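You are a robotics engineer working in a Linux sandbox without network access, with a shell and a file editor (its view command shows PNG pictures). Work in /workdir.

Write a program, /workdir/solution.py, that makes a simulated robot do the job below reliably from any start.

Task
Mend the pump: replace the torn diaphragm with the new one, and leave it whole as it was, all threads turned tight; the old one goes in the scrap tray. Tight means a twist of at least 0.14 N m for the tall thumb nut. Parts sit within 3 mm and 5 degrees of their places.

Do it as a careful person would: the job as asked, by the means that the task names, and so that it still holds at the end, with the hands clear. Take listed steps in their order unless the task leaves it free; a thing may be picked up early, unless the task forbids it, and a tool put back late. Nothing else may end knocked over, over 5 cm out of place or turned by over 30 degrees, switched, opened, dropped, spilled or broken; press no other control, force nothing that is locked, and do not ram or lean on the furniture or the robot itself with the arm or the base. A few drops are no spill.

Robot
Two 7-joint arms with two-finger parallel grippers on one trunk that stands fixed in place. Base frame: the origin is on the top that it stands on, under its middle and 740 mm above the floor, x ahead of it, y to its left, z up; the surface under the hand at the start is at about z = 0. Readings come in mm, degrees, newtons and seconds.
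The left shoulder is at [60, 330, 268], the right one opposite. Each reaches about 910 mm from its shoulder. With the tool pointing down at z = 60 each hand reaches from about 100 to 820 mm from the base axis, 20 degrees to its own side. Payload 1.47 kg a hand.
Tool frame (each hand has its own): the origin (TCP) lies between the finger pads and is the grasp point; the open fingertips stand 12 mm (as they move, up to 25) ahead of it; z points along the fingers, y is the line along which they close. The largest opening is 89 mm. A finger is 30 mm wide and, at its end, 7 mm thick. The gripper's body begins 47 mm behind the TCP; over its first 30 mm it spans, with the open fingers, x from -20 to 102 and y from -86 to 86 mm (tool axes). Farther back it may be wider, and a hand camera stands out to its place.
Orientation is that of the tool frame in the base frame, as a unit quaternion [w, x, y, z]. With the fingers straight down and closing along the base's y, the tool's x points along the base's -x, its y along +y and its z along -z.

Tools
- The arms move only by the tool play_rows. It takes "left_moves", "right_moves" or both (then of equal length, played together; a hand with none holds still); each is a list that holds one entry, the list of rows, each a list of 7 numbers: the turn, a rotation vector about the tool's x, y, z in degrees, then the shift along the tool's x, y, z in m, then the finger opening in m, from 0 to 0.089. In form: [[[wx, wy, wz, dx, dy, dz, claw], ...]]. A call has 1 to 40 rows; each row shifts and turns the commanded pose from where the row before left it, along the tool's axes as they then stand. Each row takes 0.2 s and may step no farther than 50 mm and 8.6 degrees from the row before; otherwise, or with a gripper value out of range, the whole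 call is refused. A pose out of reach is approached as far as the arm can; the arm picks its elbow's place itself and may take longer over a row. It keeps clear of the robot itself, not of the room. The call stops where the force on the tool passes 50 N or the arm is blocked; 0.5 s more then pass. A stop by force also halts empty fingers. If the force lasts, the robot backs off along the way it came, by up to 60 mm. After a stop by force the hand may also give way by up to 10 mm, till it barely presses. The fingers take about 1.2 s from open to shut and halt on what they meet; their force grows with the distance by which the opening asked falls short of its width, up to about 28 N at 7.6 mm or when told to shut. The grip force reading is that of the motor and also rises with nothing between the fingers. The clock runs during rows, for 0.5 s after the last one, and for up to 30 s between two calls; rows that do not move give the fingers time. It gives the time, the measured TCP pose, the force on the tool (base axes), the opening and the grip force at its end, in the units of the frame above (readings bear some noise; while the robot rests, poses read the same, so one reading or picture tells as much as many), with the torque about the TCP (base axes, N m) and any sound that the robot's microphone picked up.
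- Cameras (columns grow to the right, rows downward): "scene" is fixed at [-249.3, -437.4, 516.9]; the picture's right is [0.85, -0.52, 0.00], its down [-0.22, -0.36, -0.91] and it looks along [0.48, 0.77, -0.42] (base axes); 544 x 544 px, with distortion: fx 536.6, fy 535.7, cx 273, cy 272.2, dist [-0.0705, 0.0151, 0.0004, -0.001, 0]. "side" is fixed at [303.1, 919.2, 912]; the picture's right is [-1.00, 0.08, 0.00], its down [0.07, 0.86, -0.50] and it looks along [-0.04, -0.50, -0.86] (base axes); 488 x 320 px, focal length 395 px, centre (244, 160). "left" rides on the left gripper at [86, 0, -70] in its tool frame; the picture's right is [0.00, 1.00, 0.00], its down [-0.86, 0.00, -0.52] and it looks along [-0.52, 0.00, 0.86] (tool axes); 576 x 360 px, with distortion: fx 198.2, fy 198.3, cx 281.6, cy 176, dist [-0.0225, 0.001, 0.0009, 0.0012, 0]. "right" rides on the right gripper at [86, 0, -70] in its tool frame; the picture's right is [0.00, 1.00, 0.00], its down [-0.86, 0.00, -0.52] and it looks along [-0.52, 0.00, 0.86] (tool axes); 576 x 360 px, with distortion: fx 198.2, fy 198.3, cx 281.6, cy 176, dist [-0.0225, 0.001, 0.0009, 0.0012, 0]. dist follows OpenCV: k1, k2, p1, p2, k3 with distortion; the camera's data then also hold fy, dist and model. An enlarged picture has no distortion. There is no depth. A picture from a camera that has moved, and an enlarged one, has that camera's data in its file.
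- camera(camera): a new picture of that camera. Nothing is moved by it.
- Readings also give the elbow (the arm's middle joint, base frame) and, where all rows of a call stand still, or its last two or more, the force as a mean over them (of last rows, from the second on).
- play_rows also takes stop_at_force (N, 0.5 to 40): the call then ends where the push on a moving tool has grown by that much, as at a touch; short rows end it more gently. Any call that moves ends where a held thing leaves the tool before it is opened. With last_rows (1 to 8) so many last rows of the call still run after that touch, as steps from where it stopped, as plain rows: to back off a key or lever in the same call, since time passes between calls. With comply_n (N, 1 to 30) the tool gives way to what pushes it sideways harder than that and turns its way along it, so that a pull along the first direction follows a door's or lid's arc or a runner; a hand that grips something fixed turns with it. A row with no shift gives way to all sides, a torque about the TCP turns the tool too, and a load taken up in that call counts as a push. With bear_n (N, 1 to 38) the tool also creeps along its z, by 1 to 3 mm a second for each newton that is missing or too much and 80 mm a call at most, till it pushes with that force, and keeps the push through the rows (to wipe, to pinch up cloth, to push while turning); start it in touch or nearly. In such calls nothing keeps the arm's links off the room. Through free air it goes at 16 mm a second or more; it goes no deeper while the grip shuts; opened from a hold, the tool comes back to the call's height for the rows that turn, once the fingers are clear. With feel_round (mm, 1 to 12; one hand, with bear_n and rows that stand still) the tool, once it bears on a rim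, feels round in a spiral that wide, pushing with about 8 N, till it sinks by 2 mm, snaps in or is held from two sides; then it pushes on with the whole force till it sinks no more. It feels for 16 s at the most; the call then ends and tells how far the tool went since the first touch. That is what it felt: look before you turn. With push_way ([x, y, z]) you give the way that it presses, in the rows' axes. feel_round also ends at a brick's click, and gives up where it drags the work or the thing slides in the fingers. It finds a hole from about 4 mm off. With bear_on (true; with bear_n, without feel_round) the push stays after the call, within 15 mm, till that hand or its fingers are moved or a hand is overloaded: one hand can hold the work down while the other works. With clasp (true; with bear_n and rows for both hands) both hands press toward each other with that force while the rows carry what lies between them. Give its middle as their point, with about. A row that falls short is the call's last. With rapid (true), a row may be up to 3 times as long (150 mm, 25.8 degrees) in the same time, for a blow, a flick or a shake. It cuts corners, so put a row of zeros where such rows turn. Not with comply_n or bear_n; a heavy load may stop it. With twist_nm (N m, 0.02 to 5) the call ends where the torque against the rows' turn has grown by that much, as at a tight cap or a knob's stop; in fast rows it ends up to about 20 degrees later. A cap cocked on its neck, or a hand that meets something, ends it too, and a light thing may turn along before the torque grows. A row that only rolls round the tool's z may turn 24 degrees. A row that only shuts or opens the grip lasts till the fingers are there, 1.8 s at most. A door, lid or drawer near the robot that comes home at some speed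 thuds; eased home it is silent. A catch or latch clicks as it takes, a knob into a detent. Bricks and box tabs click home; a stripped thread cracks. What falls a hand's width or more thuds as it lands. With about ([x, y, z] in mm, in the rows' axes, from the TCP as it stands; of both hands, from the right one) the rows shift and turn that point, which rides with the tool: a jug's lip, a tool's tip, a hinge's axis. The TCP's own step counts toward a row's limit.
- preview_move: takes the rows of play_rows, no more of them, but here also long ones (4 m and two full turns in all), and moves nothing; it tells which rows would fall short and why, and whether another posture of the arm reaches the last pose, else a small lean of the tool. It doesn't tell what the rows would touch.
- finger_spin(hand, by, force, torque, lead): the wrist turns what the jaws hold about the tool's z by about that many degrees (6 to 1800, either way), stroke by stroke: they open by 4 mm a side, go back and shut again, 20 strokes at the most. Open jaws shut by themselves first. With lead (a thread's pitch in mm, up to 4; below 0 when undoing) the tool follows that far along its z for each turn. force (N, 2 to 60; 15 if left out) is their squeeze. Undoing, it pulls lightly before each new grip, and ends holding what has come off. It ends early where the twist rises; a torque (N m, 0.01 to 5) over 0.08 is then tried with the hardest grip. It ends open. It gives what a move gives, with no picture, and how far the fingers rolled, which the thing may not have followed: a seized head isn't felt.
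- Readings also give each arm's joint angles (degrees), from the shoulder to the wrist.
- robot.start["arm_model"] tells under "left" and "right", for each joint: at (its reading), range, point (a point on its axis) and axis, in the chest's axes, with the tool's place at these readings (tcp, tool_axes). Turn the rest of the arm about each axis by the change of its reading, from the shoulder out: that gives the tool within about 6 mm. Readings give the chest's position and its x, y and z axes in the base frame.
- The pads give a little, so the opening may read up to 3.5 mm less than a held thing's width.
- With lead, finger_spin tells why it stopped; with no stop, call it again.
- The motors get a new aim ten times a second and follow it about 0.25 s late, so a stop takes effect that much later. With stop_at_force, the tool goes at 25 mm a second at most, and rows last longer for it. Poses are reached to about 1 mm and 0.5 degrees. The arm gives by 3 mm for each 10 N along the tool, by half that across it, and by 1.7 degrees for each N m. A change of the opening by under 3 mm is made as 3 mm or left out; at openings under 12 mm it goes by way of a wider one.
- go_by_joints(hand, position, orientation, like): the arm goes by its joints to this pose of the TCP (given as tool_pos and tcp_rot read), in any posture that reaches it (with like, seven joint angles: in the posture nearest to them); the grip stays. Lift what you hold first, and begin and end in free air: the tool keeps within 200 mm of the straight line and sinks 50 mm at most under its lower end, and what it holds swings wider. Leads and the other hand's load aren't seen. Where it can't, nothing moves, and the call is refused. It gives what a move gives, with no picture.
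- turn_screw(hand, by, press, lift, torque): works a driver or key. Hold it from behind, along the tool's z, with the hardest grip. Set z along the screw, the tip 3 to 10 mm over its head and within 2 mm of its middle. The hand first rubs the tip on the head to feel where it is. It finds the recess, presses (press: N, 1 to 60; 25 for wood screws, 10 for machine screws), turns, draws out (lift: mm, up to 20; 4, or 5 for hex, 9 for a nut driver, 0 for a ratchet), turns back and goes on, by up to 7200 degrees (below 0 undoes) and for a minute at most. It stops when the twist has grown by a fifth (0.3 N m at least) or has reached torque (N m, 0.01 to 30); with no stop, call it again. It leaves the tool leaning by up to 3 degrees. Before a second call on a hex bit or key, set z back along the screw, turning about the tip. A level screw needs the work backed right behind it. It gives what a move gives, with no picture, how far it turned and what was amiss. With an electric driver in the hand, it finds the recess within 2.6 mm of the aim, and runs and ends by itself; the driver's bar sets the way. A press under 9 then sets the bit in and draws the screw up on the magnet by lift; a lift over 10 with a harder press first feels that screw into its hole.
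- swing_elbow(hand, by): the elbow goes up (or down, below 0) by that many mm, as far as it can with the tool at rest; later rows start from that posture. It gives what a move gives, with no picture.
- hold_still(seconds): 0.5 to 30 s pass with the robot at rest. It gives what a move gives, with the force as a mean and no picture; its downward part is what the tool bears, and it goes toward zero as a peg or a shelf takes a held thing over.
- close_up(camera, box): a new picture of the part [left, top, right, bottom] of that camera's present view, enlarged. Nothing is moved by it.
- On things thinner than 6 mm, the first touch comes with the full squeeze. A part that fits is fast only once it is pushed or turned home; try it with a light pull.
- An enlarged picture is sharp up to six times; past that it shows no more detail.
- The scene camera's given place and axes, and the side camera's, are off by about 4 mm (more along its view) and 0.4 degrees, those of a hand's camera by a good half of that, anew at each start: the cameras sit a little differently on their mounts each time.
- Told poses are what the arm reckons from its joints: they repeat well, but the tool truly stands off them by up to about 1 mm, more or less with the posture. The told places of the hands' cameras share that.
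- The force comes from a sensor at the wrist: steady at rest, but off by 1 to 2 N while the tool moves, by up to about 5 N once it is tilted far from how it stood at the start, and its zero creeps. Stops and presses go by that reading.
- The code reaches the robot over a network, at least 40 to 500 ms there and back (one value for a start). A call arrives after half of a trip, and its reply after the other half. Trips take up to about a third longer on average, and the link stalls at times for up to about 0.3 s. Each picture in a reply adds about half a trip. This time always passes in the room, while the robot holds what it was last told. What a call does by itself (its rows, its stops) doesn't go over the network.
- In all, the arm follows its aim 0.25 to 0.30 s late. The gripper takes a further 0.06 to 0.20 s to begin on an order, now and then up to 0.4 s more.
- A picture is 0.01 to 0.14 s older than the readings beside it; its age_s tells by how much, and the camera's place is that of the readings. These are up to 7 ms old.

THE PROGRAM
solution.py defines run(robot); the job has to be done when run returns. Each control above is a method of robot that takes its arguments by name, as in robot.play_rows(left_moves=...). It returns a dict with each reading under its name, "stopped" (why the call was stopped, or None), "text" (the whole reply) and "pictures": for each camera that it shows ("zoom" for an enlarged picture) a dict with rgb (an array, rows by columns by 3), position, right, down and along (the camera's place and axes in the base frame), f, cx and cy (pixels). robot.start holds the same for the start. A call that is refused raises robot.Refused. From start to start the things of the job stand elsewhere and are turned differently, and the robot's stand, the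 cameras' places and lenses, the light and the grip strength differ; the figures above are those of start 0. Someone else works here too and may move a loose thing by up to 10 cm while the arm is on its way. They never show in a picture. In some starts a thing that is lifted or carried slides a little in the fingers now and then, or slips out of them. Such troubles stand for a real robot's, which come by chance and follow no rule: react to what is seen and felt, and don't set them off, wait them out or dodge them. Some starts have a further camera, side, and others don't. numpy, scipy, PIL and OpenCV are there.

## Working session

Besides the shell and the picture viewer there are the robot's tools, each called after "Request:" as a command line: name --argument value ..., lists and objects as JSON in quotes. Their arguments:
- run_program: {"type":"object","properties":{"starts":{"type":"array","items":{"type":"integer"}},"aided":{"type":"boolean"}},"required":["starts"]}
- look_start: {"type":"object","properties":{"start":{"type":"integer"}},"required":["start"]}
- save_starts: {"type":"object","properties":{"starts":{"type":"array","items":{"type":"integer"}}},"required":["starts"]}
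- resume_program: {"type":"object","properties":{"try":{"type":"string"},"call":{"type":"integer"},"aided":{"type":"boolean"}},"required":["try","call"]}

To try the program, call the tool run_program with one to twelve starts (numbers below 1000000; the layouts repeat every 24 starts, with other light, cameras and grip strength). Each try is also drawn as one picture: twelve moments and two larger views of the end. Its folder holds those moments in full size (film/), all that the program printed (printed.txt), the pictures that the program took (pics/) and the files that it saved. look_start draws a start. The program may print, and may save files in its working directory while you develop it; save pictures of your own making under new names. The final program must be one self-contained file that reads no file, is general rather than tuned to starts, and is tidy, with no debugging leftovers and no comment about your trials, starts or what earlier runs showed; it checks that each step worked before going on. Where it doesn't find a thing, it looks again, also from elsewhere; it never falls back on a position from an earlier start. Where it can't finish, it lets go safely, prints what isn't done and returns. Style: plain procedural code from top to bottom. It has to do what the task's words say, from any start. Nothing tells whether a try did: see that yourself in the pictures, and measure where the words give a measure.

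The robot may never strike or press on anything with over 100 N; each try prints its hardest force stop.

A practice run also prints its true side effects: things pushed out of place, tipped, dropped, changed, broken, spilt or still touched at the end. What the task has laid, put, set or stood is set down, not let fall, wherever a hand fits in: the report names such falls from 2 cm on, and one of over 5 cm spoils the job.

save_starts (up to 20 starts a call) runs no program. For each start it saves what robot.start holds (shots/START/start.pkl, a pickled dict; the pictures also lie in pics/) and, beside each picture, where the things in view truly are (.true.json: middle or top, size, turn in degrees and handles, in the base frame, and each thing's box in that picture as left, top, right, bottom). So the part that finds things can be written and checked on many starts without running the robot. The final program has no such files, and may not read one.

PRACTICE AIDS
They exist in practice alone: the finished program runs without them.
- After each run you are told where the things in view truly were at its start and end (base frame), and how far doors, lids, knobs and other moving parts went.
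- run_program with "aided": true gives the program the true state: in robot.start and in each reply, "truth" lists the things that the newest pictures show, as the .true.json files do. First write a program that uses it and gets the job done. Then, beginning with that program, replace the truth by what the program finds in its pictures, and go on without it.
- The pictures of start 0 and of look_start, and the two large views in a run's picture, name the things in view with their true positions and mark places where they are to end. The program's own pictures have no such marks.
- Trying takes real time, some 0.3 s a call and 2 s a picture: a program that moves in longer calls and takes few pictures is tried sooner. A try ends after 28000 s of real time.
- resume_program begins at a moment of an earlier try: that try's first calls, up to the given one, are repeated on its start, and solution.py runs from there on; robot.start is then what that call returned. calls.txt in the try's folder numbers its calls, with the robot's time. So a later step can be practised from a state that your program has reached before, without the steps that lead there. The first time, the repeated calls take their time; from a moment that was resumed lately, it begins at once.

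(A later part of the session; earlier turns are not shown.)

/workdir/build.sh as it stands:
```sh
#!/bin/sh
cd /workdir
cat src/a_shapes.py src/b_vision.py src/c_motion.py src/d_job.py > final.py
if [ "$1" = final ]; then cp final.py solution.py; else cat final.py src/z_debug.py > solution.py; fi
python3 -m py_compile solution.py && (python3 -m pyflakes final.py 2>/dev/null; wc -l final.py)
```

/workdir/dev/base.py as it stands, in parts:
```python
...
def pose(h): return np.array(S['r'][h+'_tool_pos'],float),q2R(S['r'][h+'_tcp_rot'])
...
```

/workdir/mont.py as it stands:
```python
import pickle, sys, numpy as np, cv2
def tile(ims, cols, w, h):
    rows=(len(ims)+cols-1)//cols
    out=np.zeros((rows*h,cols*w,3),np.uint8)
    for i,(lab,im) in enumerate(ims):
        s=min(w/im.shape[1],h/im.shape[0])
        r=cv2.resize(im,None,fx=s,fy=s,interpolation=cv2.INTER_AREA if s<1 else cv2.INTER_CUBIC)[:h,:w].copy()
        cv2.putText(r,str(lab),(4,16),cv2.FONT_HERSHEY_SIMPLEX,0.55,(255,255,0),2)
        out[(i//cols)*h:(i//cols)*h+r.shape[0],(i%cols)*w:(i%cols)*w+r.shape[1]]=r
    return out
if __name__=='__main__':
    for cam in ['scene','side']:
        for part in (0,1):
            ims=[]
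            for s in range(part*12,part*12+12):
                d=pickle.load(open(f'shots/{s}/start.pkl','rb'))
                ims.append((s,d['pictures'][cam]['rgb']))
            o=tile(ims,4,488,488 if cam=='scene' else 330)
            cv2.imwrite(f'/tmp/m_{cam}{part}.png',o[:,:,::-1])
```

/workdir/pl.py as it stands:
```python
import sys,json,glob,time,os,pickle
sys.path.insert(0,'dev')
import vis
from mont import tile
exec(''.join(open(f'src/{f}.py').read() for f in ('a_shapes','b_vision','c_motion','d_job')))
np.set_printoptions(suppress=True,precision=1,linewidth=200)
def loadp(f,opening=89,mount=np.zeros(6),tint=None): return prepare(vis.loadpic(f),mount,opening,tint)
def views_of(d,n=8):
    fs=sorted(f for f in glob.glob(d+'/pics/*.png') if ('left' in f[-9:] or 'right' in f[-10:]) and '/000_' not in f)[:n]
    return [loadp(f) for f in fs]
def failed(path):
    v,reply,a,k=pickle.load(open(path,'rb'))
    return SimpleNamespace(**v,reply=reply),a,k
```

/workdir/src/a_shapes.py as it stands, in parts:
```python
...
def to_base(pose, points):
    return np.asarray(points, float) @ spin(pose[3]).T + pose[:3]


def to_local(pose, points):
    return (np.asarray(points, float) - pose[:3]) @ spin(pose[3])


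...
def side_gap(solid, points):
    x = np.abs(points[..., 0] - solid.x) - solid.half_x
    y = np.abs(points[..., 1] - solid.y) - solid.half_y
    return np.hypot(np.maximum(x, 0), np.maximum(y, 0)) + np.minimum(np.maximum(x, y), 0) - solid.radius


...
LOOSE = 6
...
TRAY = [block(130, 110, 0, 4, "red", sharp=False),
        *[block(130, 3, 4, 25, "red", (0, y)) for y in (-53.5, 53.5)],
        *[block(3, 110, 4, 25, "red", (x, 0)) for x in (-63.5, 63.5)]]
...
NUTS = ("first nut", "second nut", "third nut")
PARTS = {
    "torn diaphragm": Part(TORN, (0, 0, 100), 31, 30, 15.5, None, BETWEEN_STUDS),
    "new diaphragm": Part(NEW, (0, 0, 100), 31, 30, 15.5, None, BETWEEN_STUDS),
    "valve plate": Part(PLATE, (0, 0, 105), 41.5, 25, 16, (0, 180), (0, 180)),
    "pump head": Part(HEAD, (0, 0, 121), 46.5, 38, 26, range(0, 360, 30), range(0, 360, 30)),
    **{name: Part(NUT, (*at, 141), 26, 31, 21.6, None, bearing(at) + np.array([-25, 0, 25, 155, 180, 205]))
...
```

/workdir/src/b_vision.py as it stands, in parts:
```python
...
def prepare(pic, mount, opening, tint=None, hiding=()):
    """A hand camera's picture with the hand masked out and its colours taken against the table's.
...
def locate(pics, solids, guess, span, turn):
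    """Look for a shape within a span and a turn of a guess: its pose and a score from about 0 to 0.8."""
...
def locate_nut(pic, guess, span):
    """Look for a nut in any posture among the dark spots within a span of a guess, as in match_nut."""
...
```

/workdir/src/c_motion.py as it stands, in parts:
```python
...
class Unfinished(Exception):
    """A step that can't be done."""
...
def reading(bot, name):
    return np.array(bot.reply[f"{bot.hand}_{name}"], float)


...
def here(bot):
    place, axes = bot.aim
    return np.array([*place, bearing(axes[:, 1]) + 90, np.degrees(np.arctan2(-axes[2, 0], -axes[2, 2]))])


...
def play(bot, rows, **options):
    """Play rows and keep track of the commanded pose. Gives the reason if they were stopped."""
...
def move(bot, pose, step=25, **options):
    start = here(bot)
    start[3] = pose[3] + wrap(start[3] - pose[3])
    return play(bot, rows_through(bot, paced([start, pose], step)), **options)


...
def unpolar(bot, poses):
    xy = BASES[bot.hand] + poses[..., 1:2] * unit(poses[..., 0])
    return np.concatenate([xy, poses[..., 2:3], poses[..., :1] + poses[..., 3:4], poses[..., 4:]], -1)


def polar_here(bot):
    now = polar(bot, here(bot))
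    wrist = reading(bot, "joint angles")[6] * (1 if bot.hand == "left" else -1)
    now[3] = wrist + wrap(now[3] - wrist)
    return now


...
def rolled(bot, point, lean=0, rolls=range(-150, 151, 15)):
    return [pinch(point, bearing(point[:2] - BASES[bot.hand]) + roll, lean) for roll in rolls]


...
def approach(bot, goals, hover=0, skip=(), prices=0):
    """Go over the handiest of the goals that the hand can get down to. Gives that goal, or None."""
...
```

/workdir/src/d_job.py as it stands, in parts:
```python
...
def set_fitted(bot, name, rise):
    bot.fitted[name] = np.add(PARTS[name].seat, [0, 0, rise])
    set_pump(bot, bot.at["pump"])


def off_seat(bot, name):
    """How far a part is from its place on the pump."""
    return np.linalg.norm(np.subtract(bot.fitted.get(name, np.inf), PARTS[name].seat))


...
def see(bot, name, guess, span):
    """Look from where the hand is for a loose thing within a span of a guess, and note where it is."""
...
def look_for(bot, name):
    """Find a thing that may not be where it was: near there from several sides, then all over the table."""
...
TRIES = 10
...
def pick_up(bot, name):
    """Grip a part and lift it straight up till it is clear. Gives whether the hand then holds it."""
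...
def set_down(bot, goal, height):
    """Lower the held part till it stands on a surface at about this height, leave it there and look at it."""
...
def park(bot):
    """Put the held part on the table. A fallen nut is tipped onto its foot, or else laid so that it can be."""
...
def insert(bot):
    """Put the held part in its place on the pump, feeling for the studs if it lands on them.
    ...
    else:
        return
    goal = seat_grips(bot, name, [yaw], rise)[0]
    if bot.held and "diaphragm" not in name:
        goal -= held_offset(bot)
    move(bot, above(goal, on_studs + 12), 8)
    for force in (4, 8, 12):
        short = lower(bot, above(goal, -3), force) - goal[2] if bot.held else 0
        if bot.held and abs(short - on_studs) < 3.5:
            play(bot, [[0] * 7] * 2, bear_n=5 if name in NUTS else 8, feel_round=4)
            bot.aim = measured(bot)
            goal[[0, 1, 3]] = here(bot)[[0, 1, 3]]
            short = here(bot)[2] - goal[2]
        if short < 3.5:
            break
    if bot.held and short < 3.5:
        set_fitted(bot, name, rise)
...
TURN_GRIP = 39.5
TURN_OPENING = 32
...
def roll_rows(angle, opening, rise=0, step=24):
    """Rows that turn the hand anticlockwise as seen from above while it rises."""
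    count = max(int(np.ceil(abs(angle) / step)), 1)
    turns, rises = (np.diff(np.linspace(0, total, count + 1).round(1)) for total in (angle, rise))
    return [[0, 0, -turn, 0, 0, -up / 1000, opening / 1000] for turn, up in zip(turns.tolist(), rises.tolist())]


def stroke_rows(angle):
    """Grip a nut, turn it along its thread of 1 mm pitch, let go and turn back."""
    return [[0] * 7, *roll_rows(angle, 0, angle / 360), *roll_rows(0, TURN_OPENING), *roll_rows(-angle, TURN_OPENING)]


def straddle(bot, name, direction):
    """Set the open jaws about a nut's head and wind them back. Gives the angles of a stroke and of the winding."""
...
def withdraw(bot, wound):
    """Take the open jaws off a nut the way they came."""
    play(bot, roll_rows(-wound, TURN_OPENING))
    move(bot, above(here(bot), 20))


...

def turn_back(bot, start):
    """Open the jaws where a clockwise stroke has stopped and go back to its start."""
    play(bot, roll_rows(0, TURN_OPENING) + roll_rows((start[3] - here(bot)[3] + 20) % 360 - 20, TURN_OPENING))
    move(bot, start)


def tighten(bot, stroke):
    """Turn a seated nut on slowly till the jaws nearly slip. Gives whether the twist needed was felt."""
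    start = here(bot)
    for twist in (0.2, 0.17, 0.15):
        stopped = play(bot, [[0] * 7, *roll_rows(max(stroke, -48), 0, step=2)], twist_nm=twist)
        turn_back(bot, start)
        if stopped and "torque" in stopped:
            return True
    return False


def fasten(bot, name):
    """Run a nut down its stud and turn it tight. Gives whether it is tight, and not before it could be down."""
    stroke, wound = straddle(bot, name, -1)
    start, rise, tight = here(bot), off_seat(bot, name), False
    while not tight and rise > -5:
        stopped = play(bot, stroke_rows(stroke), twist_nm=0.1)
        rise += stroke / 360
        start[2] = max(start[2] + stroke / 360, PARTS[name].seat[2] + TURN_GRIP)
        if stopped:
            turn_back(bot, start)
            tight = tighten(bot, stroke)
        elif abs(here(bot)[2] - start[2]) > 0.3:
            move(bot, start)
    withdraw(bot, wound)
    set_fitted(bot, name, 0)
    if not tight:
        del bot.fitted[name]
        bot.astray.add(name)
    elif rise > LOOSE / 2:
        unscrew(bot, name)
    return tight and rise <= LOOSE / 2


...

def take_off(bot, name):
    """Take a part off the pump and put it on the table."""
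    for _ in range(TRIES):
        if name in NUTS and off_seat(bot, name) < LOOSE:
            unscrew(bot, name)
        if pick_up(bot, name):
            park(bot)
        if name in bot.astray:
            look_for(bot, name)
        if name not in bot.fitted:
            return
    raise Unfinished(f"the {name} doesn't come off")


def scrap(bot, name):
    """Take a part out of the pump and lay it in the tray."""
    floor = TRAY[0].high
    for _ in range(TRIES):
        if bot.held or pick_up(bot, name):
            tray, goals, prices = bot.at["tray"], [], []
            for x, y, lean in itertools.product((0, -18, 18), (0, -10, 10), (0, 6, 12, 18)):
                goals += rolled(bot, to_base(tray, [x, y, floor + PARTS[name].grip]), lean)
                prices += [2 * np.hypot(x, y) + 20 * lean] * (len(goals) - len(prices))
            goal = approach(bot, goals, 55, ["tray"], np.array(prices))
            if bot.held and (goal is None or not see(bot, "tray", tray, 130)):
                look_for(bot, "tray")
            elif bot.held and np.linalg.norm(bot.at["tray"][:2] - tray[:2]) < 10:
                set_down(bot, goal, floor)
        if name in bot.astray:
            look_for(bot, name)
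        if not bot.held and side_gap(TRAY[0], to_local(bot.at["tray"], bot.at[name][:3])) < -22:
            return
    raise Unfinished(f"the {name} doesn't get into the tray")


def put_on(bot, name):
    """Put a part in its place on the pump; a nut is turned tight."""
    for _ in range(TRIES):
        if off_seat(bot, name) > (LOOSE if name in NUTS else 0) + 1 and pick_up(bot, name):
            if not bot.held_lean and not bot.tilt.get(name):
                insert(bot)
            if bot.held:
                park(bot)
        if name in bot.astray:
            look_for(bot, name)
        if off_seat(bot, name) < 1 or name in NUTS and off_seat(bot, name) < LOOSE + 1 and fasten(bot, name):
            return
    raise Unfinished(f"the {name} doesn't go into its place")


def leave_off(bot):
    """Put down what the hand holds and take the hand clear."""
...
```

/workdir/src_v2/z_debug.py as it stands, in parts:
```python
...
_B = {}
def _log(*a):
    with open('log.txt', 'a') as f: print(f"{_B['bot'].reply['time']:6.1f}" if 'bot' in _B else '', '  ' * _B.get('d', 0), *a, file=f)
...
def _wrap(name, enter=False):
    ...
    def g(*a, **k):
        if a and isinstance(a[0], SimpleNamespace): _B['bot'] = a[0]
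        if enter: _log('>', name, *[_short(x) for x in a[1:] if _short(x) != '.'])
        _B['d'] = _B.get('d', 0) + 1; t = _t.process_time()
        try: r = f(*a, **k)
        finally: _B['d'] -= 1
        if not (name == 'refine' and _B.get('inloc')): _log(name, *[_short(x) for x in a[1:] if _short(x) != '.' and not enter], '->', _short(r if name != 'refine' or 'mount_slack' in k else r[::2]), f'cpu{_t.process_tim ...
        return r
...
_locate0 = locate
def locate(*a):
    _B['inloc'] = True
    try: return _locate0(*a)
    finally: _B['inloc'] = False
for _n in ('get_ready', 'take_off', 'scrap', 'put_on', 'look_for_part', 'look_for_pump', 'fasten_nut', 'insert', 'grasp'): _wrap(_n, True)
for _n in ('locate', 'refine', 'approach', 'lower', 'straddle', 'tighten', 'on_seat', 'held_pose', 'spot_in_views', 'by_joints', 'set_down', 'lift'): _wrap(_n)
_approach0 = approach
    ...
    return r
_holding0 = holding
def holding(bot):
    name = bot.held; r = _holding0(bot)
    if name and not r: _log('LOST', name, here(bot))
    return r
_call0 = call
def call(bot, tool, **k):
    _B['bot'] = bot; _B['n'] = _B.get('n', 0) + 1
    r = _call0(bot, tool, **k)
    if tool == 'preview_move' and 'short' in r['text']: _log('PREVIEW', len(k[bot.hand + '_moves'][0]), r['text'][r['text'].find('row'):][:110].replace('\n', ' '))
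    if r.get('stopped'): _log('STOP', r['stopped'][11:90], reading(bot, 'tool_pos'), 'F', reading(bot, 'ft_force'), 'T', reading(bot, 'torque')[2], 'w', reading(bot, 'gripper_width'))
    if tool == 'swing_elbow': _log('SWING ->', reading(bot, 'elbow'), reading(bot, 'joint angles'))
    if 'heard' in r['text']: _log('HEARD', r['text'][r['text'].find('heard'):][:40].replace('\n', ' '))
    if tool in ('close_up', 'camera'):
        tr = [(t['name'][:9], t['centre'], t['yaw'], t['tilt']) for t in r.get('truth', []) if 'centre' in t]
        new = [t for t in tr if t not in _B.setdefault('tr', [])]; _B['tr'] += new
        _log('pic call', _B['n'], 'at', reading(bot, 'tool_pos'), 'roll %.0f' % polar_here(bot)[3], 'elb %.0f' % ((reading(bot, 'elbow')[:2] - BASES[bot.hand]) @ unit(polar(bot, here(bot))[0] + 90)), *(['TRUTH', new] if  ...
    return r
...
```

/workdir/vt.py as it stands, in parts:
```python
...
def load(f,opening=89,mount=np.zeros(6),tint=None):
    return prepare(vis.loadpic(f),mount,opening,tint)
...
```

```bash
cd /workdir && cat > ed.py <<'EOF'
A,B,C,D,Z=[f'/workdir/src/{n}.py' for n in ('a_shapes','b_vision','c_motion','d_job','z_debug')]
def sub(path, old, new):
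    s=open(path).read(); assert s.count(old)==1,(path,old,s.count(old)); open(path,'w').write(s.replace(old,new))
def redef(path, name, new):
    s=open(path).read(); i=s.index(f'\ndef {name}(')+1; j=s.find('\n\n\n',i)
    open(path,'w').write(s[:i]+new.strip('\n')+(s[j:] if j>0 else '\n'))
EOF
python3 - <<'EOF'
exec(open('/workdir/ed.py').read())
sub(D,"bot.fitted[name] = np.add(PARTS[name].seat, [0, 0, rise])","bot.fitted[name] = np.add(PARTS[name].seat, [0.0, 0.0, rise])")
sub(D,"if bot.held and abs(short - on_studs) < 3.5:","if bot.held and (abs(short - on_studs) < 3.5 or \"diaphragm\" in name and 3.5 <= short < 7):")
redef(D,'unscrew','''
def turn_back(bot, start):
    """Open the jaws where a stroke has stopped and go back to its start, a polar pose."""
    play(bot, roll_rows(0, TURN_OPENING) + roll_rows(start[3] - polar_here(bot)[3], TURN_OPENING))
    move(bot, unpolar(bot, start))


def unscrew(bot, name):
    """Turn a nut back till it should sit loose on its stud."""
    stroke, wound = straddle(bot, name, 1)
    for _ in range(int(np.ceil(360 * (LOOSE + 0.6 - off_seat(bot, name)) / stroke))):
        start = polar_here(bot)
        if play(bot, stroke_rows(stroke)):
            turn_back(bot, start)
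    withdraw(bot, wound)
    set_fitted(bot, name, LOOSE)
''')
sub(D,'''def turn_back(bot, start):
    """Open the jaws where a clockwise stroke has stopped and go back to its start."""
    play(bot, roll_rows(0, TURN_OPENING) + roll_rows((start[3] - here(bot)[3] + 20) % 360 - 20, TURN_OPENING))
    move(bot, start)


''','')
sub(D,'''    start = here(bot)
    for twist in''','''    start = polar_here(bot)
    for twist in''')
redef(D,'fasten','''
def fasten(bot, name):
    """Run a nut down its stud and turn it tight. If it binds early it is backed off; if never, it is looked for."""
    stroke, wound = straddle(bot, name, -1)
    start, rise, tight = polar_here(bot), off_seat(bot, name), False
    while not tight and rise > -5:
        stopped = play(bot, stroke_rows(stroke), twist_nm=0.1)
        rise += stroke / 360
        start[2] = max(start[2] + stroke / 360, PARTS[name].seat[2] + TURN_GRIP)
        if stopped:
            turn_back(bot, start)
            tight = tighten(bot, stroke)
        elif abs(here(bot)[2] - start[2]) > 0.3:
            move(bot, unpolar(bot, start))
    withdraw(bot, wound)
    set_fitted(bot, name, 0)
    if not tight:
        del bot.fitted[name]
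        bot.astray.add(name)
    elif rise > LOOSE / 2:
        unscrew(bot, name)
''')
redef(D,'take_off','''
def take_off(bot, name):
    """Take a part off the pump and put it on the table."""
    for _ in range(TRIES):
        if name in bot.astray:
            look_for(bot, name)
        if name not in bot.fitted:
            return
        if name in NUTS and off_seat(bot, name) < LOOSE:
            unscrew(bot, name)
        if pick_up(bot, name):
            park(bot)
    raise Unfinished(f"the {name} doesn't come off")
''')
redef(D,'scrap','''
def scrap(bot, name):
    """Take a part out of the pump and lay it in the tray."""
    floor = TRAY[0].high
    for _ in range(TRIES):
        if name in bot.astray:
            look_for(bot, name)
        tray, goals, prices = bot.at["tray"], [], []
        if not bot.held and side_gap(TRAY[0], to_local(tray, bot.at[name][:3])) < -22:
            return
        if not bot.held and not pick_up(bot, name):
            continue
        for x, y, lean in itertools.product((0, -18, 18), (0, -10, 10), (0, 6, 12, 18)):
            goals += rolled(bot, to_base(tray, [x, y, floor + PARTS[name].grip]), lean)
            prices += [2 * np.hypot(x, y) + 20 * lean] * (len(goals) - len(prices))
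        goal = approach(bot, goals, 55, ["tray"], np.array(prices))
        if bot.held and (goal is None or not see(bot, "tray", tray, 130)):
            look_for(bot, "tray")
        elif bot.held and np.linalg.norm(bot.at["tray"][:2] - tray[:2]) < 10:
            set_down(bot, goal, floor)
    raise Unfinished(f"the {name} doesn't get into the tray")
''')
redef(D,'put_on','''
def put_on(bot, name):
    """Put a part in its place on the pump; a nut is turned tight. What is gripped askew is first put down anew."""
    for _ in range(TRIES):
        if name in bot.astray:
            look_for(bot, name)
        if off_seat(bot, name) < 1:
            return
        if name in NUTS and off_seat(bot, name) < LOOSE + 1:
            fasten(bot, name)
        elif pick_up(bot, name) and not bot.held_lean and not bot.tilt.get(name):
            insert(bot)
        if bot.held:
            park(bot)
    raise Unfinished(f"the {name} doesn't go into its place")
''')
sub(Z,"('get_ready', 'take_off', 'scrap', 'put_on', 'look_for_part', 'look_for_pump', 'fasten_nut', 'insert', 'grasp')","('get_ready', 'take_off', 'scrap', 'put_on', 'look_for', 'fasten', 'unscrew', 'insert', 'pick_up', 'park')")
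sub(Z,"('locate', 'refine', 'approach', 'lower', 'straddle', 'tighten', 'on_seat', 'held_pose', 'spot_in_views', 'by_joints', 'set_down', 'lift')","('locate', 'refine', 'approach', 'lower', 'straddle', 'tighten', 'see_on_pump', 'held_offset', 'spot_in_views', 'fit_mount', 'locate_nut')")
sub(Z,'''_holding0 = holding
def holding(bot):
    name = bot.held; r = _holding0(bot)
    if name and not r: _log('LOST', name, here(bot))
    return r
''','''_photograph0 = photograph
def photograph(bot, *a, **k):
    pic = _photograph0(bot, *a, **k)
    import sys as _s
    _B.setdefault('meta', []).append(dict(by=_s._getframe(1).f_code.co_name, time=bot.reply['time'], at=dict(bot.at), fitted=dict(bot.fitted), held=bot.held, mount=pic['mount'], tint=bot.tint.get(bot.hand), width=float(reading(bot, 'gripper_width')), hand=here(bot), position=pic['position'], f=pic['f']))
    _pk.dump(_B['meta'], open('meta.pkl', 'wb'))
    return pic
_fit_mount0 = fit_mount
def fit_mount(*a):
    _B['inloc'] = True
    try: return _fit_mount0(*a)
    finally: _B['inloc'] = False
''')
sub(Z,"    r = _call0(bot, tool, **k)\n","    name = bot.held; r = _call0(bot, tool, **k)\n    if name and not bot.held: _log('LOST', name, reading(bot, 'tool_pos'))\n")
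sub(Z,'''def locate(*a):
    _B['inloc'] = True
    try: return _locate0(*a)
    finally: _B['inloc'] = False
''','''def locate(*a):
    old = _B.get('inloc'); _B['inloc'] = True
    try: return _locate0(*a)
    finally: _B['inloc'] = old
''')
sub(Z,"if not (name == 'refine' and _B.get('inloc')):","if not (name in ('refine', 'locate') and _B.get('inloc')):")
EOF
./build.sh
cat > /tmp/c5.py <<'EOF'
exec(open('pl.py').read())
rng=np.random.default_rng(0)
out=[]
for f in sorted(glob.glob('runs/019_start*/nuts.pkl')):
    for t,size,raw,tint,w in pickle.load(open(f,'rb')):
        pic=prepare(raw,raw['mount'],max(w,0),tint); c=np.array(t['centre'][:2])
        if size==65:
            g=np.array([*(c+rng.normal(0,2,2)),0,0.])
            a=locate_nut(pic,g,12); b=locate_nut(pic,g+[0,0,18,0],12)
            out.append('%d:%.2f/%.2f'%(a[2]==t['tilt'],a[1],b[1]))
        else:
            g=np.array([*(c+rng.normal(0,30,2)),0,0.]); t0=time.time()
            fits=[]; m0=match_nut
            def match_nut(p,s): r=m0(p,s); fits.append(r); return r
            locate_nut(pic,g,size-20); match_nut=m0
            print(f[9:16],t['tilt'],size,' '.join('%s%.2f'%('*' if np.linalg.norm(r[0][:2]-c)<13 else '',r[1]) for r in fits),round(time.time()-t0,1))
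print(' '.join(out))
EOF
python3 /tmp/c5.py
```

```text
1355 final.py
start13 0 130 *0.77 0.54 0.39 0.41 0.28 0.30 0.42 0.21 0.04 0.44 0.31 0.24 1.3
start13 0 200 *0.81 0.46 0.32 0.39 0.24 0.40 0.04 0.04 0.04 0.09 0.06 0.10 1.2
start13 180 130 0.41 *0.86 0.47 0.38 0.37 0.46 0.44 0.04 0.05 0.05 0.09 0.23 1.2
start13 180 200 0.29 0.37 0.28 0.49 0.36 0.38 0.39 0.32 0.36 0.35 *0.90 0.39 1.2
start13 76 130 *0.72 0.82 0.36 0.87 0.31 0.34 0.02 0.06 0.45 0.17 0.13 0.08 1.2
start13 76 200 *0.79 0.83 0.51 0.30 0.45 0.32 0.29 0.38 0.66 0.30 0.26 0.32 1.2
start14 76 130 *0.86 0.49 0.33 0.33 0.14 0.08 0.03 0.03 0.24 0.11 0.11 0.09 1.2
start14 76 200 *0.83 0.40 0.41 0.32 0.42 0.38 0.17 0.07 0.37 0.16 0.18 0.03 1.2
start14 76 130 0.39 *0.81 0.40 0.46 0.40 0.24 0.10 0.30 0.06 0.16 0.27 0.05 1.2
start14 76 200 *0.81 0.34 0.84 0.40 0.52 0.49 0.30 0.30 0.38 0.30 0.23 0.17 1.2
start14 76 130 *0.82 0.84 0.04 0.27 0.04 0.13 0.54 0.09 0.07 0.13 0.08 0.13 1.2
start14 76 200 *0.82 0.81 0.85 0.44 0.22 0.22 0.14 0.30 0.39 0.16 0.21 0.05 1.2
start15 76 130 *0.83 0.49 0.52 0.32 0.35 0.31 0.16 0.04 0.05 0.04 0.04 0.30 1.2
start15 76 200 *0.70 0.49 0.45 0.30 0.36 0.25 0.38 0.29 0.28 0.39 0.32 0.37 1.2
start15 76 130 0.84 *0.78 0.06 0.08 0.20 0.08 0.07 0.07 0.08 0.25 0.40 0.26 1.2
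start15 76 200 *0.80 0.28 0.41 0.31 0.25 0.32 0.29 0.32 0.23 0.21 0.27 0.24 1.2
start15 0 130 *0.28 0.34 0.08 0.12 0.15 0.10 0.00 0.00 0.00 0.00 0.00 0.00 1.2
start15 0 200 *0.82 0.73 0.74 0.34 0.38 0.42 0.36 0.30 0.06 0.18 0.42 0.26 1.3
start16 180 130 *0.90 0.49 0.04 0.03 0.38 0.05 0.07 0.07 0.12 0.10 0.11 0.09 1.2
start16 180 200 0.52 *0.89 0.54 0.13 0.34 0.37 0.26 0.42 0.17 0.39 0.05 0.38 1.2
start16 0 130 *0.90 0.55 0.91 0.35 0.18 0.06 0.31 0.29 0.03 0.11 0.21 0.06 1.3
start16 0 200 0.90 0.46 0.41 0.36 0.35 0.32 0.46 0.34 0.32 0.39 0.57 0.38 1.2
start16 0 130 *0.88 0.32 0.24 0.36 0.37 0.27 0.04 0.07 0.04 0.12 0.12 0.09 1.2
start16 0 200 0.35 0.30 0.36 0.37 0.40 0.38 0.34 0.77 0.48 0.89 *0.84 0.34 1.2
start21 76 130 *0.87 0.35 0.25 0.03 0.06 0.08 0.08 0.05 0.10 0.10 0.10 0.10 1.2
start21 76 200 0.39 *0.87 0.37 0.33 0.41 0.56 0.26 0.37 0.30 0.08 0.16 0.35 1.2
start21 76 130 *0.87 0.51 0.28 0.44 0.31 0.40 0.34 0.07 0.06 0.07 0.06 0.13 1.3
start21 76 200 *0.84 0.85 0.23 0.41 0.42 0.37 0.37 0.20 0.30 0.45 0.06 0.14 1.2
1:0.89/0.56 1:0.91/0.57 1:0.89/0.47 1:0.85/0.58 1:0.83/0.49 1:0.80/0.59 1:0.84/0.68 1:0.81/0.67 1:0.87/0.48 1:0.80/0.46 1:0.82/0.68 1:0.81/0.62 1:0.81/0.68 1:0.86/0.56 1:0.80/0.60 1:0.78/0.62 1:0.82/0.45 1:0.76/0.70 1:0.76/0.70 1:0.91/0.53 1:0.86/0.52 1:0.90/0.52 1:0.89/0.58 1:0.89/0.53 1:0.90/0.61 1:0.90/0.53 1:0.89/0.52 1:0.90/0.52 1:0.92/0.52 1:0.87/0.52 1:0.87/0.52 1:0.88/0.56 1:0.81/0.66 1:0.88/0.57 1:0.84/0.70 1:0.84/0.71 1:0.87/0.43
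```

Request:
run_program --starts '[0,1,3,5,6,8,9,11,12,15,17,20]' --aided true

```text
start 0: the program ran to its end; ended at 873 s after 387 calls; force stops 0; side effects: none; picture: runs/020_start0/film.png
truly, at the start (base frame, mm): vacuum pump middle [319.0, 369.0, 78.0], turned 169.0 degrees; new diaphragm middle [-137.0, 89.0, 25.0], turned -129.0 degrees; valve plate middle [260.0, 380.0, 119.0], turned 169.0 degrees; pump head middle [253.0, 382.0, 139.0], turned 169.0 degrees; tall thumb nut middle [253.0, 342.0, 154.0], turned 169.0 degrees; tall thumb nut middle [298.0, 390.0, 154.0], turned 169.0 degrees; tall thumb nut middle [229.0, 403.0, 154.0], turned 169.0 degrees; scrap top [383.0, 601.0, 4.0], turned -113.0 degrees; pump leaflet middle [504.0, 170.0, 133.0], turned -138.0 degrees; scrap tray middle [383.0, 601.0, 13.0], turned -113.0 degrees
truly, at the end (base frame, mm): vacuum pump middle [319.0, 369.0, 78.0], turned 169.0 degrees; new diaphragm middle [260.0, 380.0, 107.0], turned 16.0 degrees; valve plate middle [260.0, 380.0, 119.0], turned 169.0 degrees; pump head middle [252.0, 381.0, 139.0], turned 169.0 degrees; tall thumb nut middle [253.0, 342.0, 154.0], turned 50.0 degrees; tall thumb nut middle [298.0, 390.0, 154.0], turned -145.0 degrees; tall thumb nut middle [228.0, 403.0, 154.0], turned -60.0 degrees; scrap top [384.0, 601.0, 4.0], turned -113.0 degrees; scrap tray middle [384.0, 601.0, 13.0], turned -113.0 degrees; pump leaflet middle [504.0, 170.0, 133.0], turned -138.0 degrees
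The pump is mended and the torn diaphragm lies in the scrap tray.

start 1: the program ran to its end; ended at 578 s after 284 calls; force stops 0; side effects: none; picture: runs/020_start1/film.png
truly, at the start (base frame, mm): vacuum pump middle [178.0, 119.0, 78.0], turned -52.0 degrees; new diaphragm middle [85.0, -114.0, 25.0], turned -99.0 degrees; valve plate middle [215.0, 72.0, 119.0], turned -52.0 degrees; pump head middle [219.0, 66.0, 139.0], turned -52.0 degrees; tall thumb nut middle [246.0, 96.0, 154.0], turned -52.0 degrees; tall thumb nut middle [180.0, 89.0, 154.0], turned -52.0 degrees; tall thumb nut middle [224.0, 34.0, 154.0], turned -52.0 degrees; scrap top [108.0, 563.0, 4.0], turned -115.0 degrees; pump leaflet middle [457.0, 374.0, 133.0], turned -105.0 degrees; scrap tray middle [108.0, 563.0, 13.0], turned -115.0 degrees
truly, at the end (base frame, mm): vacuum pump middle [178.0, 119.0, 78.0], turned -52.0 degrees; new diaphragm middle [216.0, 72.0, 107.0], turned -72.0 degrees; valve plate middle [214.0, 72.0, 119.0], turned -52.0 degrees; pump head middle [219.0, 66.0, 139.0], turned -52.0 degrees; tall thumb nut middle [229.0, -156.0, 10.0], turned 44.0 degrees; tall thumb nut middle [274.0, -72.0, 13.0], turned 154.0 degrees; tall thumb nut middle [347.0, -36.0, 13.0], turned 161.0 degrees; torn diaphragm middle [106.0, 567.0, 11.0], turned 93.0 degrees; scrap top [108.0, 563.0, 4.0], turned -115.0 degrees; spares board middle [85.0, -114.0, 9.0], turned -99.0 degrees
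Stopped: there is no place to put the first nut. Not done: fit the first nut, fit the second nut, fit the third nut

start 3: the program ran to its end; ended at 303 s after 180 calls; force stops 0; side effects: none; picture: runs/020_start3/film.png
truly, at the start (base frame, mm): vacuum pump middle [196.0, 204.0, 78.0], turned -177.0 degrees; new diaphragm middle [-137.0, 106.0, 25.0], turned -118.0 degrees; valve plate middle [136.0, 201.0, 119.0], turned -177.0 degrees; pump head middle [129.0, 201.0, 139.0], turned -177.0 degrees; tall thumb nut middle [138.0, 162.0, 154.0], turned -177.0 degrees; tall thumb nut middle [171.0, 219.0, 154.0], turned -177.0 degrees; tall thumb nut middle [100.0, 216.0, 154.0], turned -177.0 degrees; scrap top [429.0, 645.0, 4.0], turned -122.0 degrees; pump leaflet middle [428.0, 41.0, 133.0], turned -139.0 degrees
truly, at the end (base frame, mm): vacuum pump middle [196.0, 204.0, 78.0], turned -177.0 degrees; new diaphragm middle [-137.0, 106.0, 25.0], turned -118.0 degrees; valve plate middle [136.0, 201.0, 119.0], turned -177.0 degrees; pump head middle [129.0, 200.0, 139.0], turned -177.0 degrees; tall thumb nut middle [185.0, 70.0, 13.0], turned 14.0 degrees; tall thumb nut middle [244.0, 93.0, 13.0], turned 4.0 degrees; tall thumb nut middle [100.0, 216.0, 154.0], turned -177.0 degrees; scrap top [429.0, 645.0, 4.0], turned -122.0 degrees; spares board middle [-137.0, 106.0, 9.0], turned -118.0 degrees; pump leaflet middle [428.0, 41.0, 133.0], turned -139.0 degrees
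Stopped: there is no room to turn the third nut. Not done: take off the third nut, take off the pump head, take off the valve plate, scrap the torn diaphragm, fit the new diaphragm, fit the valve plate, fit the pump head, fit the first nut, fit the second nut, fit the third nut

start 5: the program ran to its end; ended at 492 s after 288 calls; force stops 0; side effects: none; picture: runs/020_start5/film.png
truly, at the start (base frame, mm): vacuum pump middle [147.0, -99.0, 78.0], turned 80.0 degrees; new diaphragm middle [198.0, 96.0, 25.0], turned 81.0 degrees; valve plate middle [157.0, -40.0, 119.0], turned 80.0 degrees; pump head middle [159.0, -33.0, 139.0], turned 80.0 degrees; tall thumb nut middle [119.0, -33.0, 154.0], turned 80.0 degrees; tall thumb nut middle [167.0, -78.0, 154.0], turned 80.0 degrees; tall thumb nut middle [180.0, -8.0, 154.0], turned 80.0 degrees; scrap top [231.0, -621.0, 4.0], turned 75.0 degrees; spares board middle [198.0, 96.0, 9.0], turned 81.0 degrees; scrap tray middle [231.0, -621.0, 13.0], turned 75.0 degrees
truly, at the end (base frame, mm): vacuum pump middle [147.0, -99.0, 78.0], turned 80.0 degrees; new diaphragm middle [198.0, 96.0, 25.0], turned 81.0 degrees; valve plate middle [-178.0, 32.0, 14.0], turned 138.0 degrees; pump head middle [-161.0, -120.0, 18.0], turned 149.0 degrees; tall thumb nut middle [74.0, 127.0, 13.0], turned -67.0 degrees; tall thumb nut middle [245.0, -113.0, 13.0], turned 138.0 degrees; tall thumb nut middle [229.0, 211.0, 13.0], turned -101.0 degrees; torn diaphragm middle [157.0, -40.0, 107.0], turned 80.0 degrees; scrap top [231.0, -621.0, 4.0], turned 75.0 degrees; pump leaflet middle [-230.0, -315.0, 133.0], turned 117.0 degrees; spares board middle [198.0, 96.0, 9.0], turned 81.0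 degrees
Stopped: the hand can't get at the torn diaphragm. Not done: scrap the torn diaphragm, fit the new diaphragm, fit the valve plate, fit the pump head, fit the first nut, fit the second nut, fit the third nut

start 6: the program ran to its end; ended at 830 s after 383 calls; force stops 0; side effects: none; picture: runs/020_start6/film.png
truly, at the start (base frame, mm): vacuum pump middle [183.0, 165.0, 78.0], turned -107.0 degrees; new diaphragm middle [-127.0, 102.0, 25.0], turned -119.0 degrees; valve plate middle [166.0, 108.0, 119.0], turned -107.0 degrees; pump head middle [163.0, 101.0, 139.0], turned -107.0 degrees; tall thumb nut middle [203.0, 96.0, 154.0], turned -107.0 degrees; tall thumb nut middle [160.0, 146.0, 154.0], turned -107.0 degrees; tall thumb nut middle [139.0, 79.0, 154.0], turned -107.0 degrees; scrap top [385.0, 624.0, 4.0], turned -169.0 degrees; pump leaflet middle [447.0, 71.0, 133.0], turned -143.0 degrees; scrap tray middle [385.0, 624.0, 13.0], turned -169.0 degrees
truly, at the end (base frame, mm): vacuum pump middle [183.0, 165.0, 78.0], turned -107.0 degrees; new diaphragm middle [165.0, 109.0, 107.0], turned -50.0 degrees; valve plate middle [166.0, 108.0, 119.0], turned -107.0 degrees; pump head middle [164.0, 101.0, 139.0], turned -107.0 degrees; tall thumb nut middle [203.0, 97.0, 154.0], turned 85.0 degrees; tall thumb nut middle [160.0, 147.0, 154.0], turned 51.0 degrees; tall thumb nut middle [140.0, 79.0, 154.0], turned 77.0 degrees; torn diaphragm middle [387.0, 626.0, 11.0], turned -1.0 degrees; scrap top [386.0, 624.0, 4.0], turned -169.0 degrees; pump leaflet middle [447.0, 71.0, 133.0], turned -143.0 degrees; spares board middle [-126.0, 103.0, 9.0], turned -119.0 degrees
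The pump is mended and the torn diaphragm lies in the scrap tray.

start 8: the program ran to its end; ended at 1090 s after 459 calls; force stops 0; side effects: none; picture: runs/020_start8/film.png
truly, at the start (base frame, mm): vacuum pump middle [132.0, 121.0, 78.0], turned -128.0 degrees; new diaphragm middle [-179.0, 63.0, 25.0], turned -143.0 degrees; valve plate middle [95.0, 74.0, 119.0], turned -128.0 degrees; pump head middle [90.0, 68.0, 139.0], turned -128.0 degrees; tall thumb nut middle [125.0, 50.0, 154.0], turned -128.0 degrees; tall thumb nut middle [104.0, 112.0, 154.0], turned -128.0 degrees; tall thumb nut middle [60.0, 57.0, 154.0], turned -128.0 degrees; scrap top [301.0, 567.0, 4.0], turned -152.0 degrees; pump leaflet middle [472.0, 106.0, 133.0], turned -120.0 degrees; scrap tray middle [301.0, 567.0, 13.0], turned -152.0 degrees
truly, at the end (base frame, mm): vacuum pump middle [131.0, 122.0, 78.0], turned -129.0 degrees; new diaphragm middle [94.0, 76.0, 107.0], turned -114.0 degrees; valve plate middle [93.0, 75.0, 119.0], turned -129.0 degrees; pump head middle [89.0, 70.0, 139.0], turned -128.0 degrees; tall thumb nut middle [124.0, 51.0, 154.0], turned -70.0 degrees; tall thumb nut middle [103.0, 113.0, 154.0], turned -21.0 degrees; tall thumb nut middle [58.0, 58.0, 154.0], turned -26.0 degrees; torn diaphragm middle [303.0, 569.0, 11.0], turned 3.0 degrees; scrap top [302.0, 568.0, 4.0], turned -152.0 degrees; spares board middle [-179.0, 63.0, 9.0], turned -143.0 degrees
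The pump is mended and the torn diaphragm lies in the scrap tray.

start 9: the program ran to its end; ended at 490 s after 277 calls; force stops 0; side effects: none; picture: runs/020_start9/film.png
truly, at the start (base frame, mm): vacuum pump middle [255.0, 211.0, 78.0], turned -146.0 degrees; new diaphragm middle [-163.0, 8.0, 25.0], turned -159.0 degrees; valve plate middle [205.0, 177.0, 119.0], turned -146.0 degrees; pump head middle [199.0, 173.0, 139.0], turned -146.0 degrees; tall thumb nut middle [227.0, 145.0, 154.0], turned -146.0 degrees; tall thumb nut middle [225.0, 210.0, 154.0], turned -146.0 degrees; tall thumb nut middle [166.0, 171.0, 154.0], turned -146.0 degrees; scrap top [361.0, 568.0, 4.0], turned -153.0 degrees; pump leaflet middle [384.0, 7.0, 133.0], turned -135.0 degrees; scrap tray middle [361.0, 568.0, 13.0], turned -153.0 degrees
truly, at the end (base frame, mm): vacuum pump middle [273.0, 202.0, 78.0], turned -138.0 degrees; new diaphragm middle [-163.0, 8.0, 25.0], turned -159.0 degrees; valve plate middle [287.0, 403.0, 14.0], turned -87.0 degrees; pump head middle [431.0, 381.0, 18.0], turned -99.0 degrees; tall thumb nut middle [147.0, 43.0, 13.0], turned 1.0 degrees; tall thumb nut middle [205.0, 32.0, 13.0], turned 46.0 degrees; tall thumb nut middle [146.0, 62.0, 10.0], turned -68.0 degrees; torn diaphragm middle [361.0, 569.0, 11.0], turned -47.0 degrees; scrap top [361.0, 569.0, 4.0], turned -153.0 degrees; pump leaflet middle [384.0, 7.0, 133.0], turned -135.0 degrees
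Stopped: the hand can't get at the new diaphragm. Not done: fit the new diaphragm, fit the valve plate, fit the pump head, fit the first nut, fit the second nut, fit the third nut

start 11: the program ran to its end; ended at 869 s after 418 calls; force stops 0; side effects: none; picture: runs/020_start11/film.png
truly, at the start (base frame, mm): vacuum pump middle [259.0, 190.0, 78.0], turned -140.0 degrees; new diaphragm middle [-108.0, 113.0, 25.0], turned -152.0 degrees; valve plate middle [213.0, 151.0, 119.0], turned -140.0 degrees; pump head middle [207.0, 146.0, 139.0], turned -140.0 degrees; tall thumb nut middle [238.0, 121.0, 154.0], turned -140.0 degrees; tall thumb nut middle [229.0, 186.0, 154.0], turned -140.0 degrees; tall thumb nut middle [175.0, 141.0, 154.0], turned -140.0 degrees; scrap top [474.0, 606.0, 4.0], turned -128.0 degrees; pump leaflet middle [456.0, 86.0, 133.0], turned -126.0 degrees
truly, at the end (base frame, mm): vacuum pump middle [259.0, 189.0, 78.0], turned -140.0 degrees; new diaphragm middle [213.0, 150.0, 107.0], turned -82.0 degrees; valve plate middle [213.0, 150.0, 119.0], turned -139.0 degrees; pump head middle [208.0, 145.0, 139.0], turned -140.0 degrees; tall thumb nut middle [238.0, 121.0, 154.0], turned 78.0 degrees; tall thumb nut middle [230.0, 186.0, 154.0], turned 42.0 degrees; tall thumb nut middle [176.0, 140.0, 154.0], turned 175.0 degrees; torn diaphragm middle [474.0, 605.0, 11.0], turned -56.0 degrees; scrap top [475.0, 606.0, 4.0], turned -128.0 degrees; pump leaflet middle [456.0, 86.0, 133.0], turned -126.0 degrees; spares board middle [-108.0, 113.0, 9.0], turned -152.0 degrees
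The pump is mended and the torn diaphragm lies in the scrap tray.

start 12: the program ran to its end; ended at 568 s after 262 calls; force stops 0; side effects: dp torn was dropped, not set down; picture: runs/020_start12/film.png
truly, at the start (base frame, mm): vacuum pump middle [320.0, 357.0, 78.0], turned -81.0 degrees; new diaphragm middle [-131.0, 109.0, 25.0], turned -137.0 degrees; valve plate middle [330.0, 298.0, 119.0], turned -81.0 degrees; pump head middle [331.0, 291.0, 139.0], turned -81.0 degrees; tall thumb nut middle [368.0, 304.0, 154.0], turned -81.0 degrees; tall thumb nut middle [308.0, 330.0, 154.0], turned -81.0 degrees; tall thumb nut middle [319.0, 261.0, 154.0], turned -81.0 degrees; scrap top [469.0, 595.0, 4.0], turned -149.0 degrees; pump leaflet middle [391.0, 56.0, 133.0], turned -138.0 degrees; scrap tray middle [469.0, 595.0, 13.0], turned -149.0 degrees
truly, at the end (base frame, mm): vacuum pump middle [320.0, 357.0, 78.0], turned -81.0 degrees; new diaphragm middle [-131.0, 109.0, 25.0], turned -137.0 degrees; valve plate middle [235.0, 154.0, 14.0], turned -120.0 degrees; pump head middle [622.0, 449.0, 18.0], turned -63.0 degrees; tall thumb nut middle [449.0, 371.0, 13.0], turned 84.0 degrees; tall thumb nut middle [422.0, 494.0, 13.0], turned -106.0 degrees; tall thumb nut middle [525.0, 347.0, 13.0], turned 152.0 degrees; torn diaphragm middle [418.0, 473.0, 23.0], turned -46.0 degrees; scrap top [469.0, 595.0, 4.0], turned -149.0 degrees; pump leaflet middle [391.0, 56.0, 133.0], turned -138.0 degrees
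Stopped: the torn diaphragm isn't found. Not done: scrap the torn diaphragm, fit the new diaphragm, fit the valve plate, fit the pump head, fit the first nut, fit the second nut, fit the third nut

start 15: the program ran to its end; ended at 868 s after 384 calls; force stops 0; side effects: none; picture: runs/020_start15/film.png
truly, at the start (base frame, mm): vacuum pump middle [157.0, -141.0, 78.0], turned 84.0 degrees; new diaphragm middle [254.0, 185.0, 25.0], turned 112.0 degrees; valve plate middle [164.0, -82.0, 119.0], turned 84.0 degrees; pump head middle [165.0, -74.0, 139.0], turned 84.0 degrees; tall thumb nut middle [125.0, -77.0, 154.0], turned 84.0 degrees; tall thumb nut middle [176.0, -119.0, 154.0], turned 84.0 degrees; tall thumb nut middle [184.0, -48.0, 154.0], turned 84.0 degrees; scrap top [133.0, -488.0, 4.0], turned 57.0 degrees
truly, at the end (base frame, mm): vacuum pump middle [157.0, -141.0, 78.0], turned 84.0 degrees; new diaphragm middle [164.0, -83.0, 107.0], turned 113.0 degrees; valve plate middle [163.0, -82.0, 119.0], turned 84.0 degrees; pump head middle [165.0, -74.0, 139.0], turned 84.0 degrees; tall thumb nut middle [125.0, -77.0, 154.0], turned -42.0 degrees; tall thumb nut middle [176.0, -119.0, 154.0], turned -10.0 degrees; tall thumb nut middle [184.0, -48.0, 154.0], turned -114.0 degrees; torn diaphragm middle [130.0, -508.0, 11.0], turned -51.0 degrees; scrap top [133.0, -488.0, 4.0], turned 57.0 degrees
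The pump is mended and the torn diaphragm lies in the scrap tray.

start 17: the program ran to its end; ended at 900 s after 399 calls; force stops 0; side effects: none; picture: runs/020_start17/film.png
truly, at the start (base frame, mm): vacuum pump middle [248.0, 274.0, 78.0], turned -113.0 degrees; new diaphragm middle [-122.0, 97.0, 25.0], turned -136.0 degrees; valve plate middle [225.0, 219.0, 119.0], turned -113.0 degrees; pump head middle [222.0, 212.0, 139.0], turned -113.0 degrees; tall thumb nut middle [261.0, 203.0, 154.0], turned -113.0 degrees; tall thumb nut middle [223.0, 258.0, 154.0], turned -113.0 degrees; tall thumb nut middle [196.0, 193.0, 154.0], turned -113.0 degrees; scrap top [395.0, 667.0, 4.0], turned -130.0 degrees; pump leaflet middle [501.0, 135.0, 133.0], turned -117.0 degrees; scrap tray middle [395.0, 667.0, 13.0], turned -130.0 degrees
truly, at the end (base frame, mm): vacuum pump middle [249.0, 274.0, 78.0], turned -113.0 degrees; new diaphragm middle [226.0, 219.0, 107.0], turned -42.0 degrees; valve plate middle [226.0, 219.0, 119.0], turned -113.0 degrees; pump head middle [223.0, 212.0, 139.0], turned -113.0 degrees; tall thumb nut middle [261.0, 203.0, 154.0], turned 83.0 degrees; tall thumb nut middle [224.0, 258.0, 154.0], turned 21.0 degrees; tall thumb nut middle [196.0, 193.0, 154.0], turned 44.0 degrees; torn diaphragm middle [397.0, 665.0, 11.0], turned -34.0 degrees; scrap top [395.0, 667.0, 4.0], turned -130.0 degrees; pump leaflet middle [501.0, 135.0, 133.0], turned -117.0 degrees
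The pump is mended and the torn diaphragm lies in the scrap tray.

start 20: the program ran to its end; ended at 302 s after 222 calls; force stops 0; side effects: none; picture: runs/020_start20/film.png
truly, at the start (base frame, mm): vacuum pump middle [270.0, 272.0, 78.0], turned -171.0 degrees; new diaphragm middle [-244.0, 40.0, 25.0], turned -137.0 degrees; valve plate middle [211.0, 263.0, 119.0], turned -171.0 degrees; pump head middle [203.0, 261.0, 139.0], turned -171.0 degrees; tall thumb nut middle [217.0, 224.0, 154.0], turned -171.0 degrees; tall thumb nut middle [243.0, 285.0, 154.0], turned -171.0 degrees; tall thumb nut middle [173.0, 273.0, 154.0], turned -171.0 degrees; scrap top [315.0, 559.0, 4.0], turned -130.0 degrees; pump leaflet middle [337.0, -38.0, 133.0], turned -133.0 degrees
truly, at the end (base frame, mm): vacuum pump middle [270.0, 272.0, 78.0], turned -171.0 degrees; new diaphragm middle [-244.0, 40.0, 25.0], turned -137.0 degrees; valve plate middle [211.0, 263.0, 119.0], turned -171.0 degrees; pump head middle [203.0, 261.0, 139.0], turned -171.0 degrees; tall thumb nut middle [248.0, 119.0, 13.0], turned -29.0 degrees; tall thumb nut middle [188.0, 69.0, 13.0], turned -15.0 degrees; tall thumb nut middle [173.0, 273.0, 155.0], turned 65.0 degrees; scrap top [315.0, 559.0, 4.0], turned -130.0 degrees; pump leaflet middle [337.0, -38.0, 133.0], turned -133.0 degrees; scrap tray middle [315.0, 559.0, 13.0], turned -130.0 degrees
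Stopped: the hand can't get at the third nut. Not done: take off the third nut, take off the pump head, take off the valve plate, scrap the torn diaphragm, fit the new diaphragm, fit the valve plate, fit the pump head, fit the first nut, fit the second nut, fit the third nut
```

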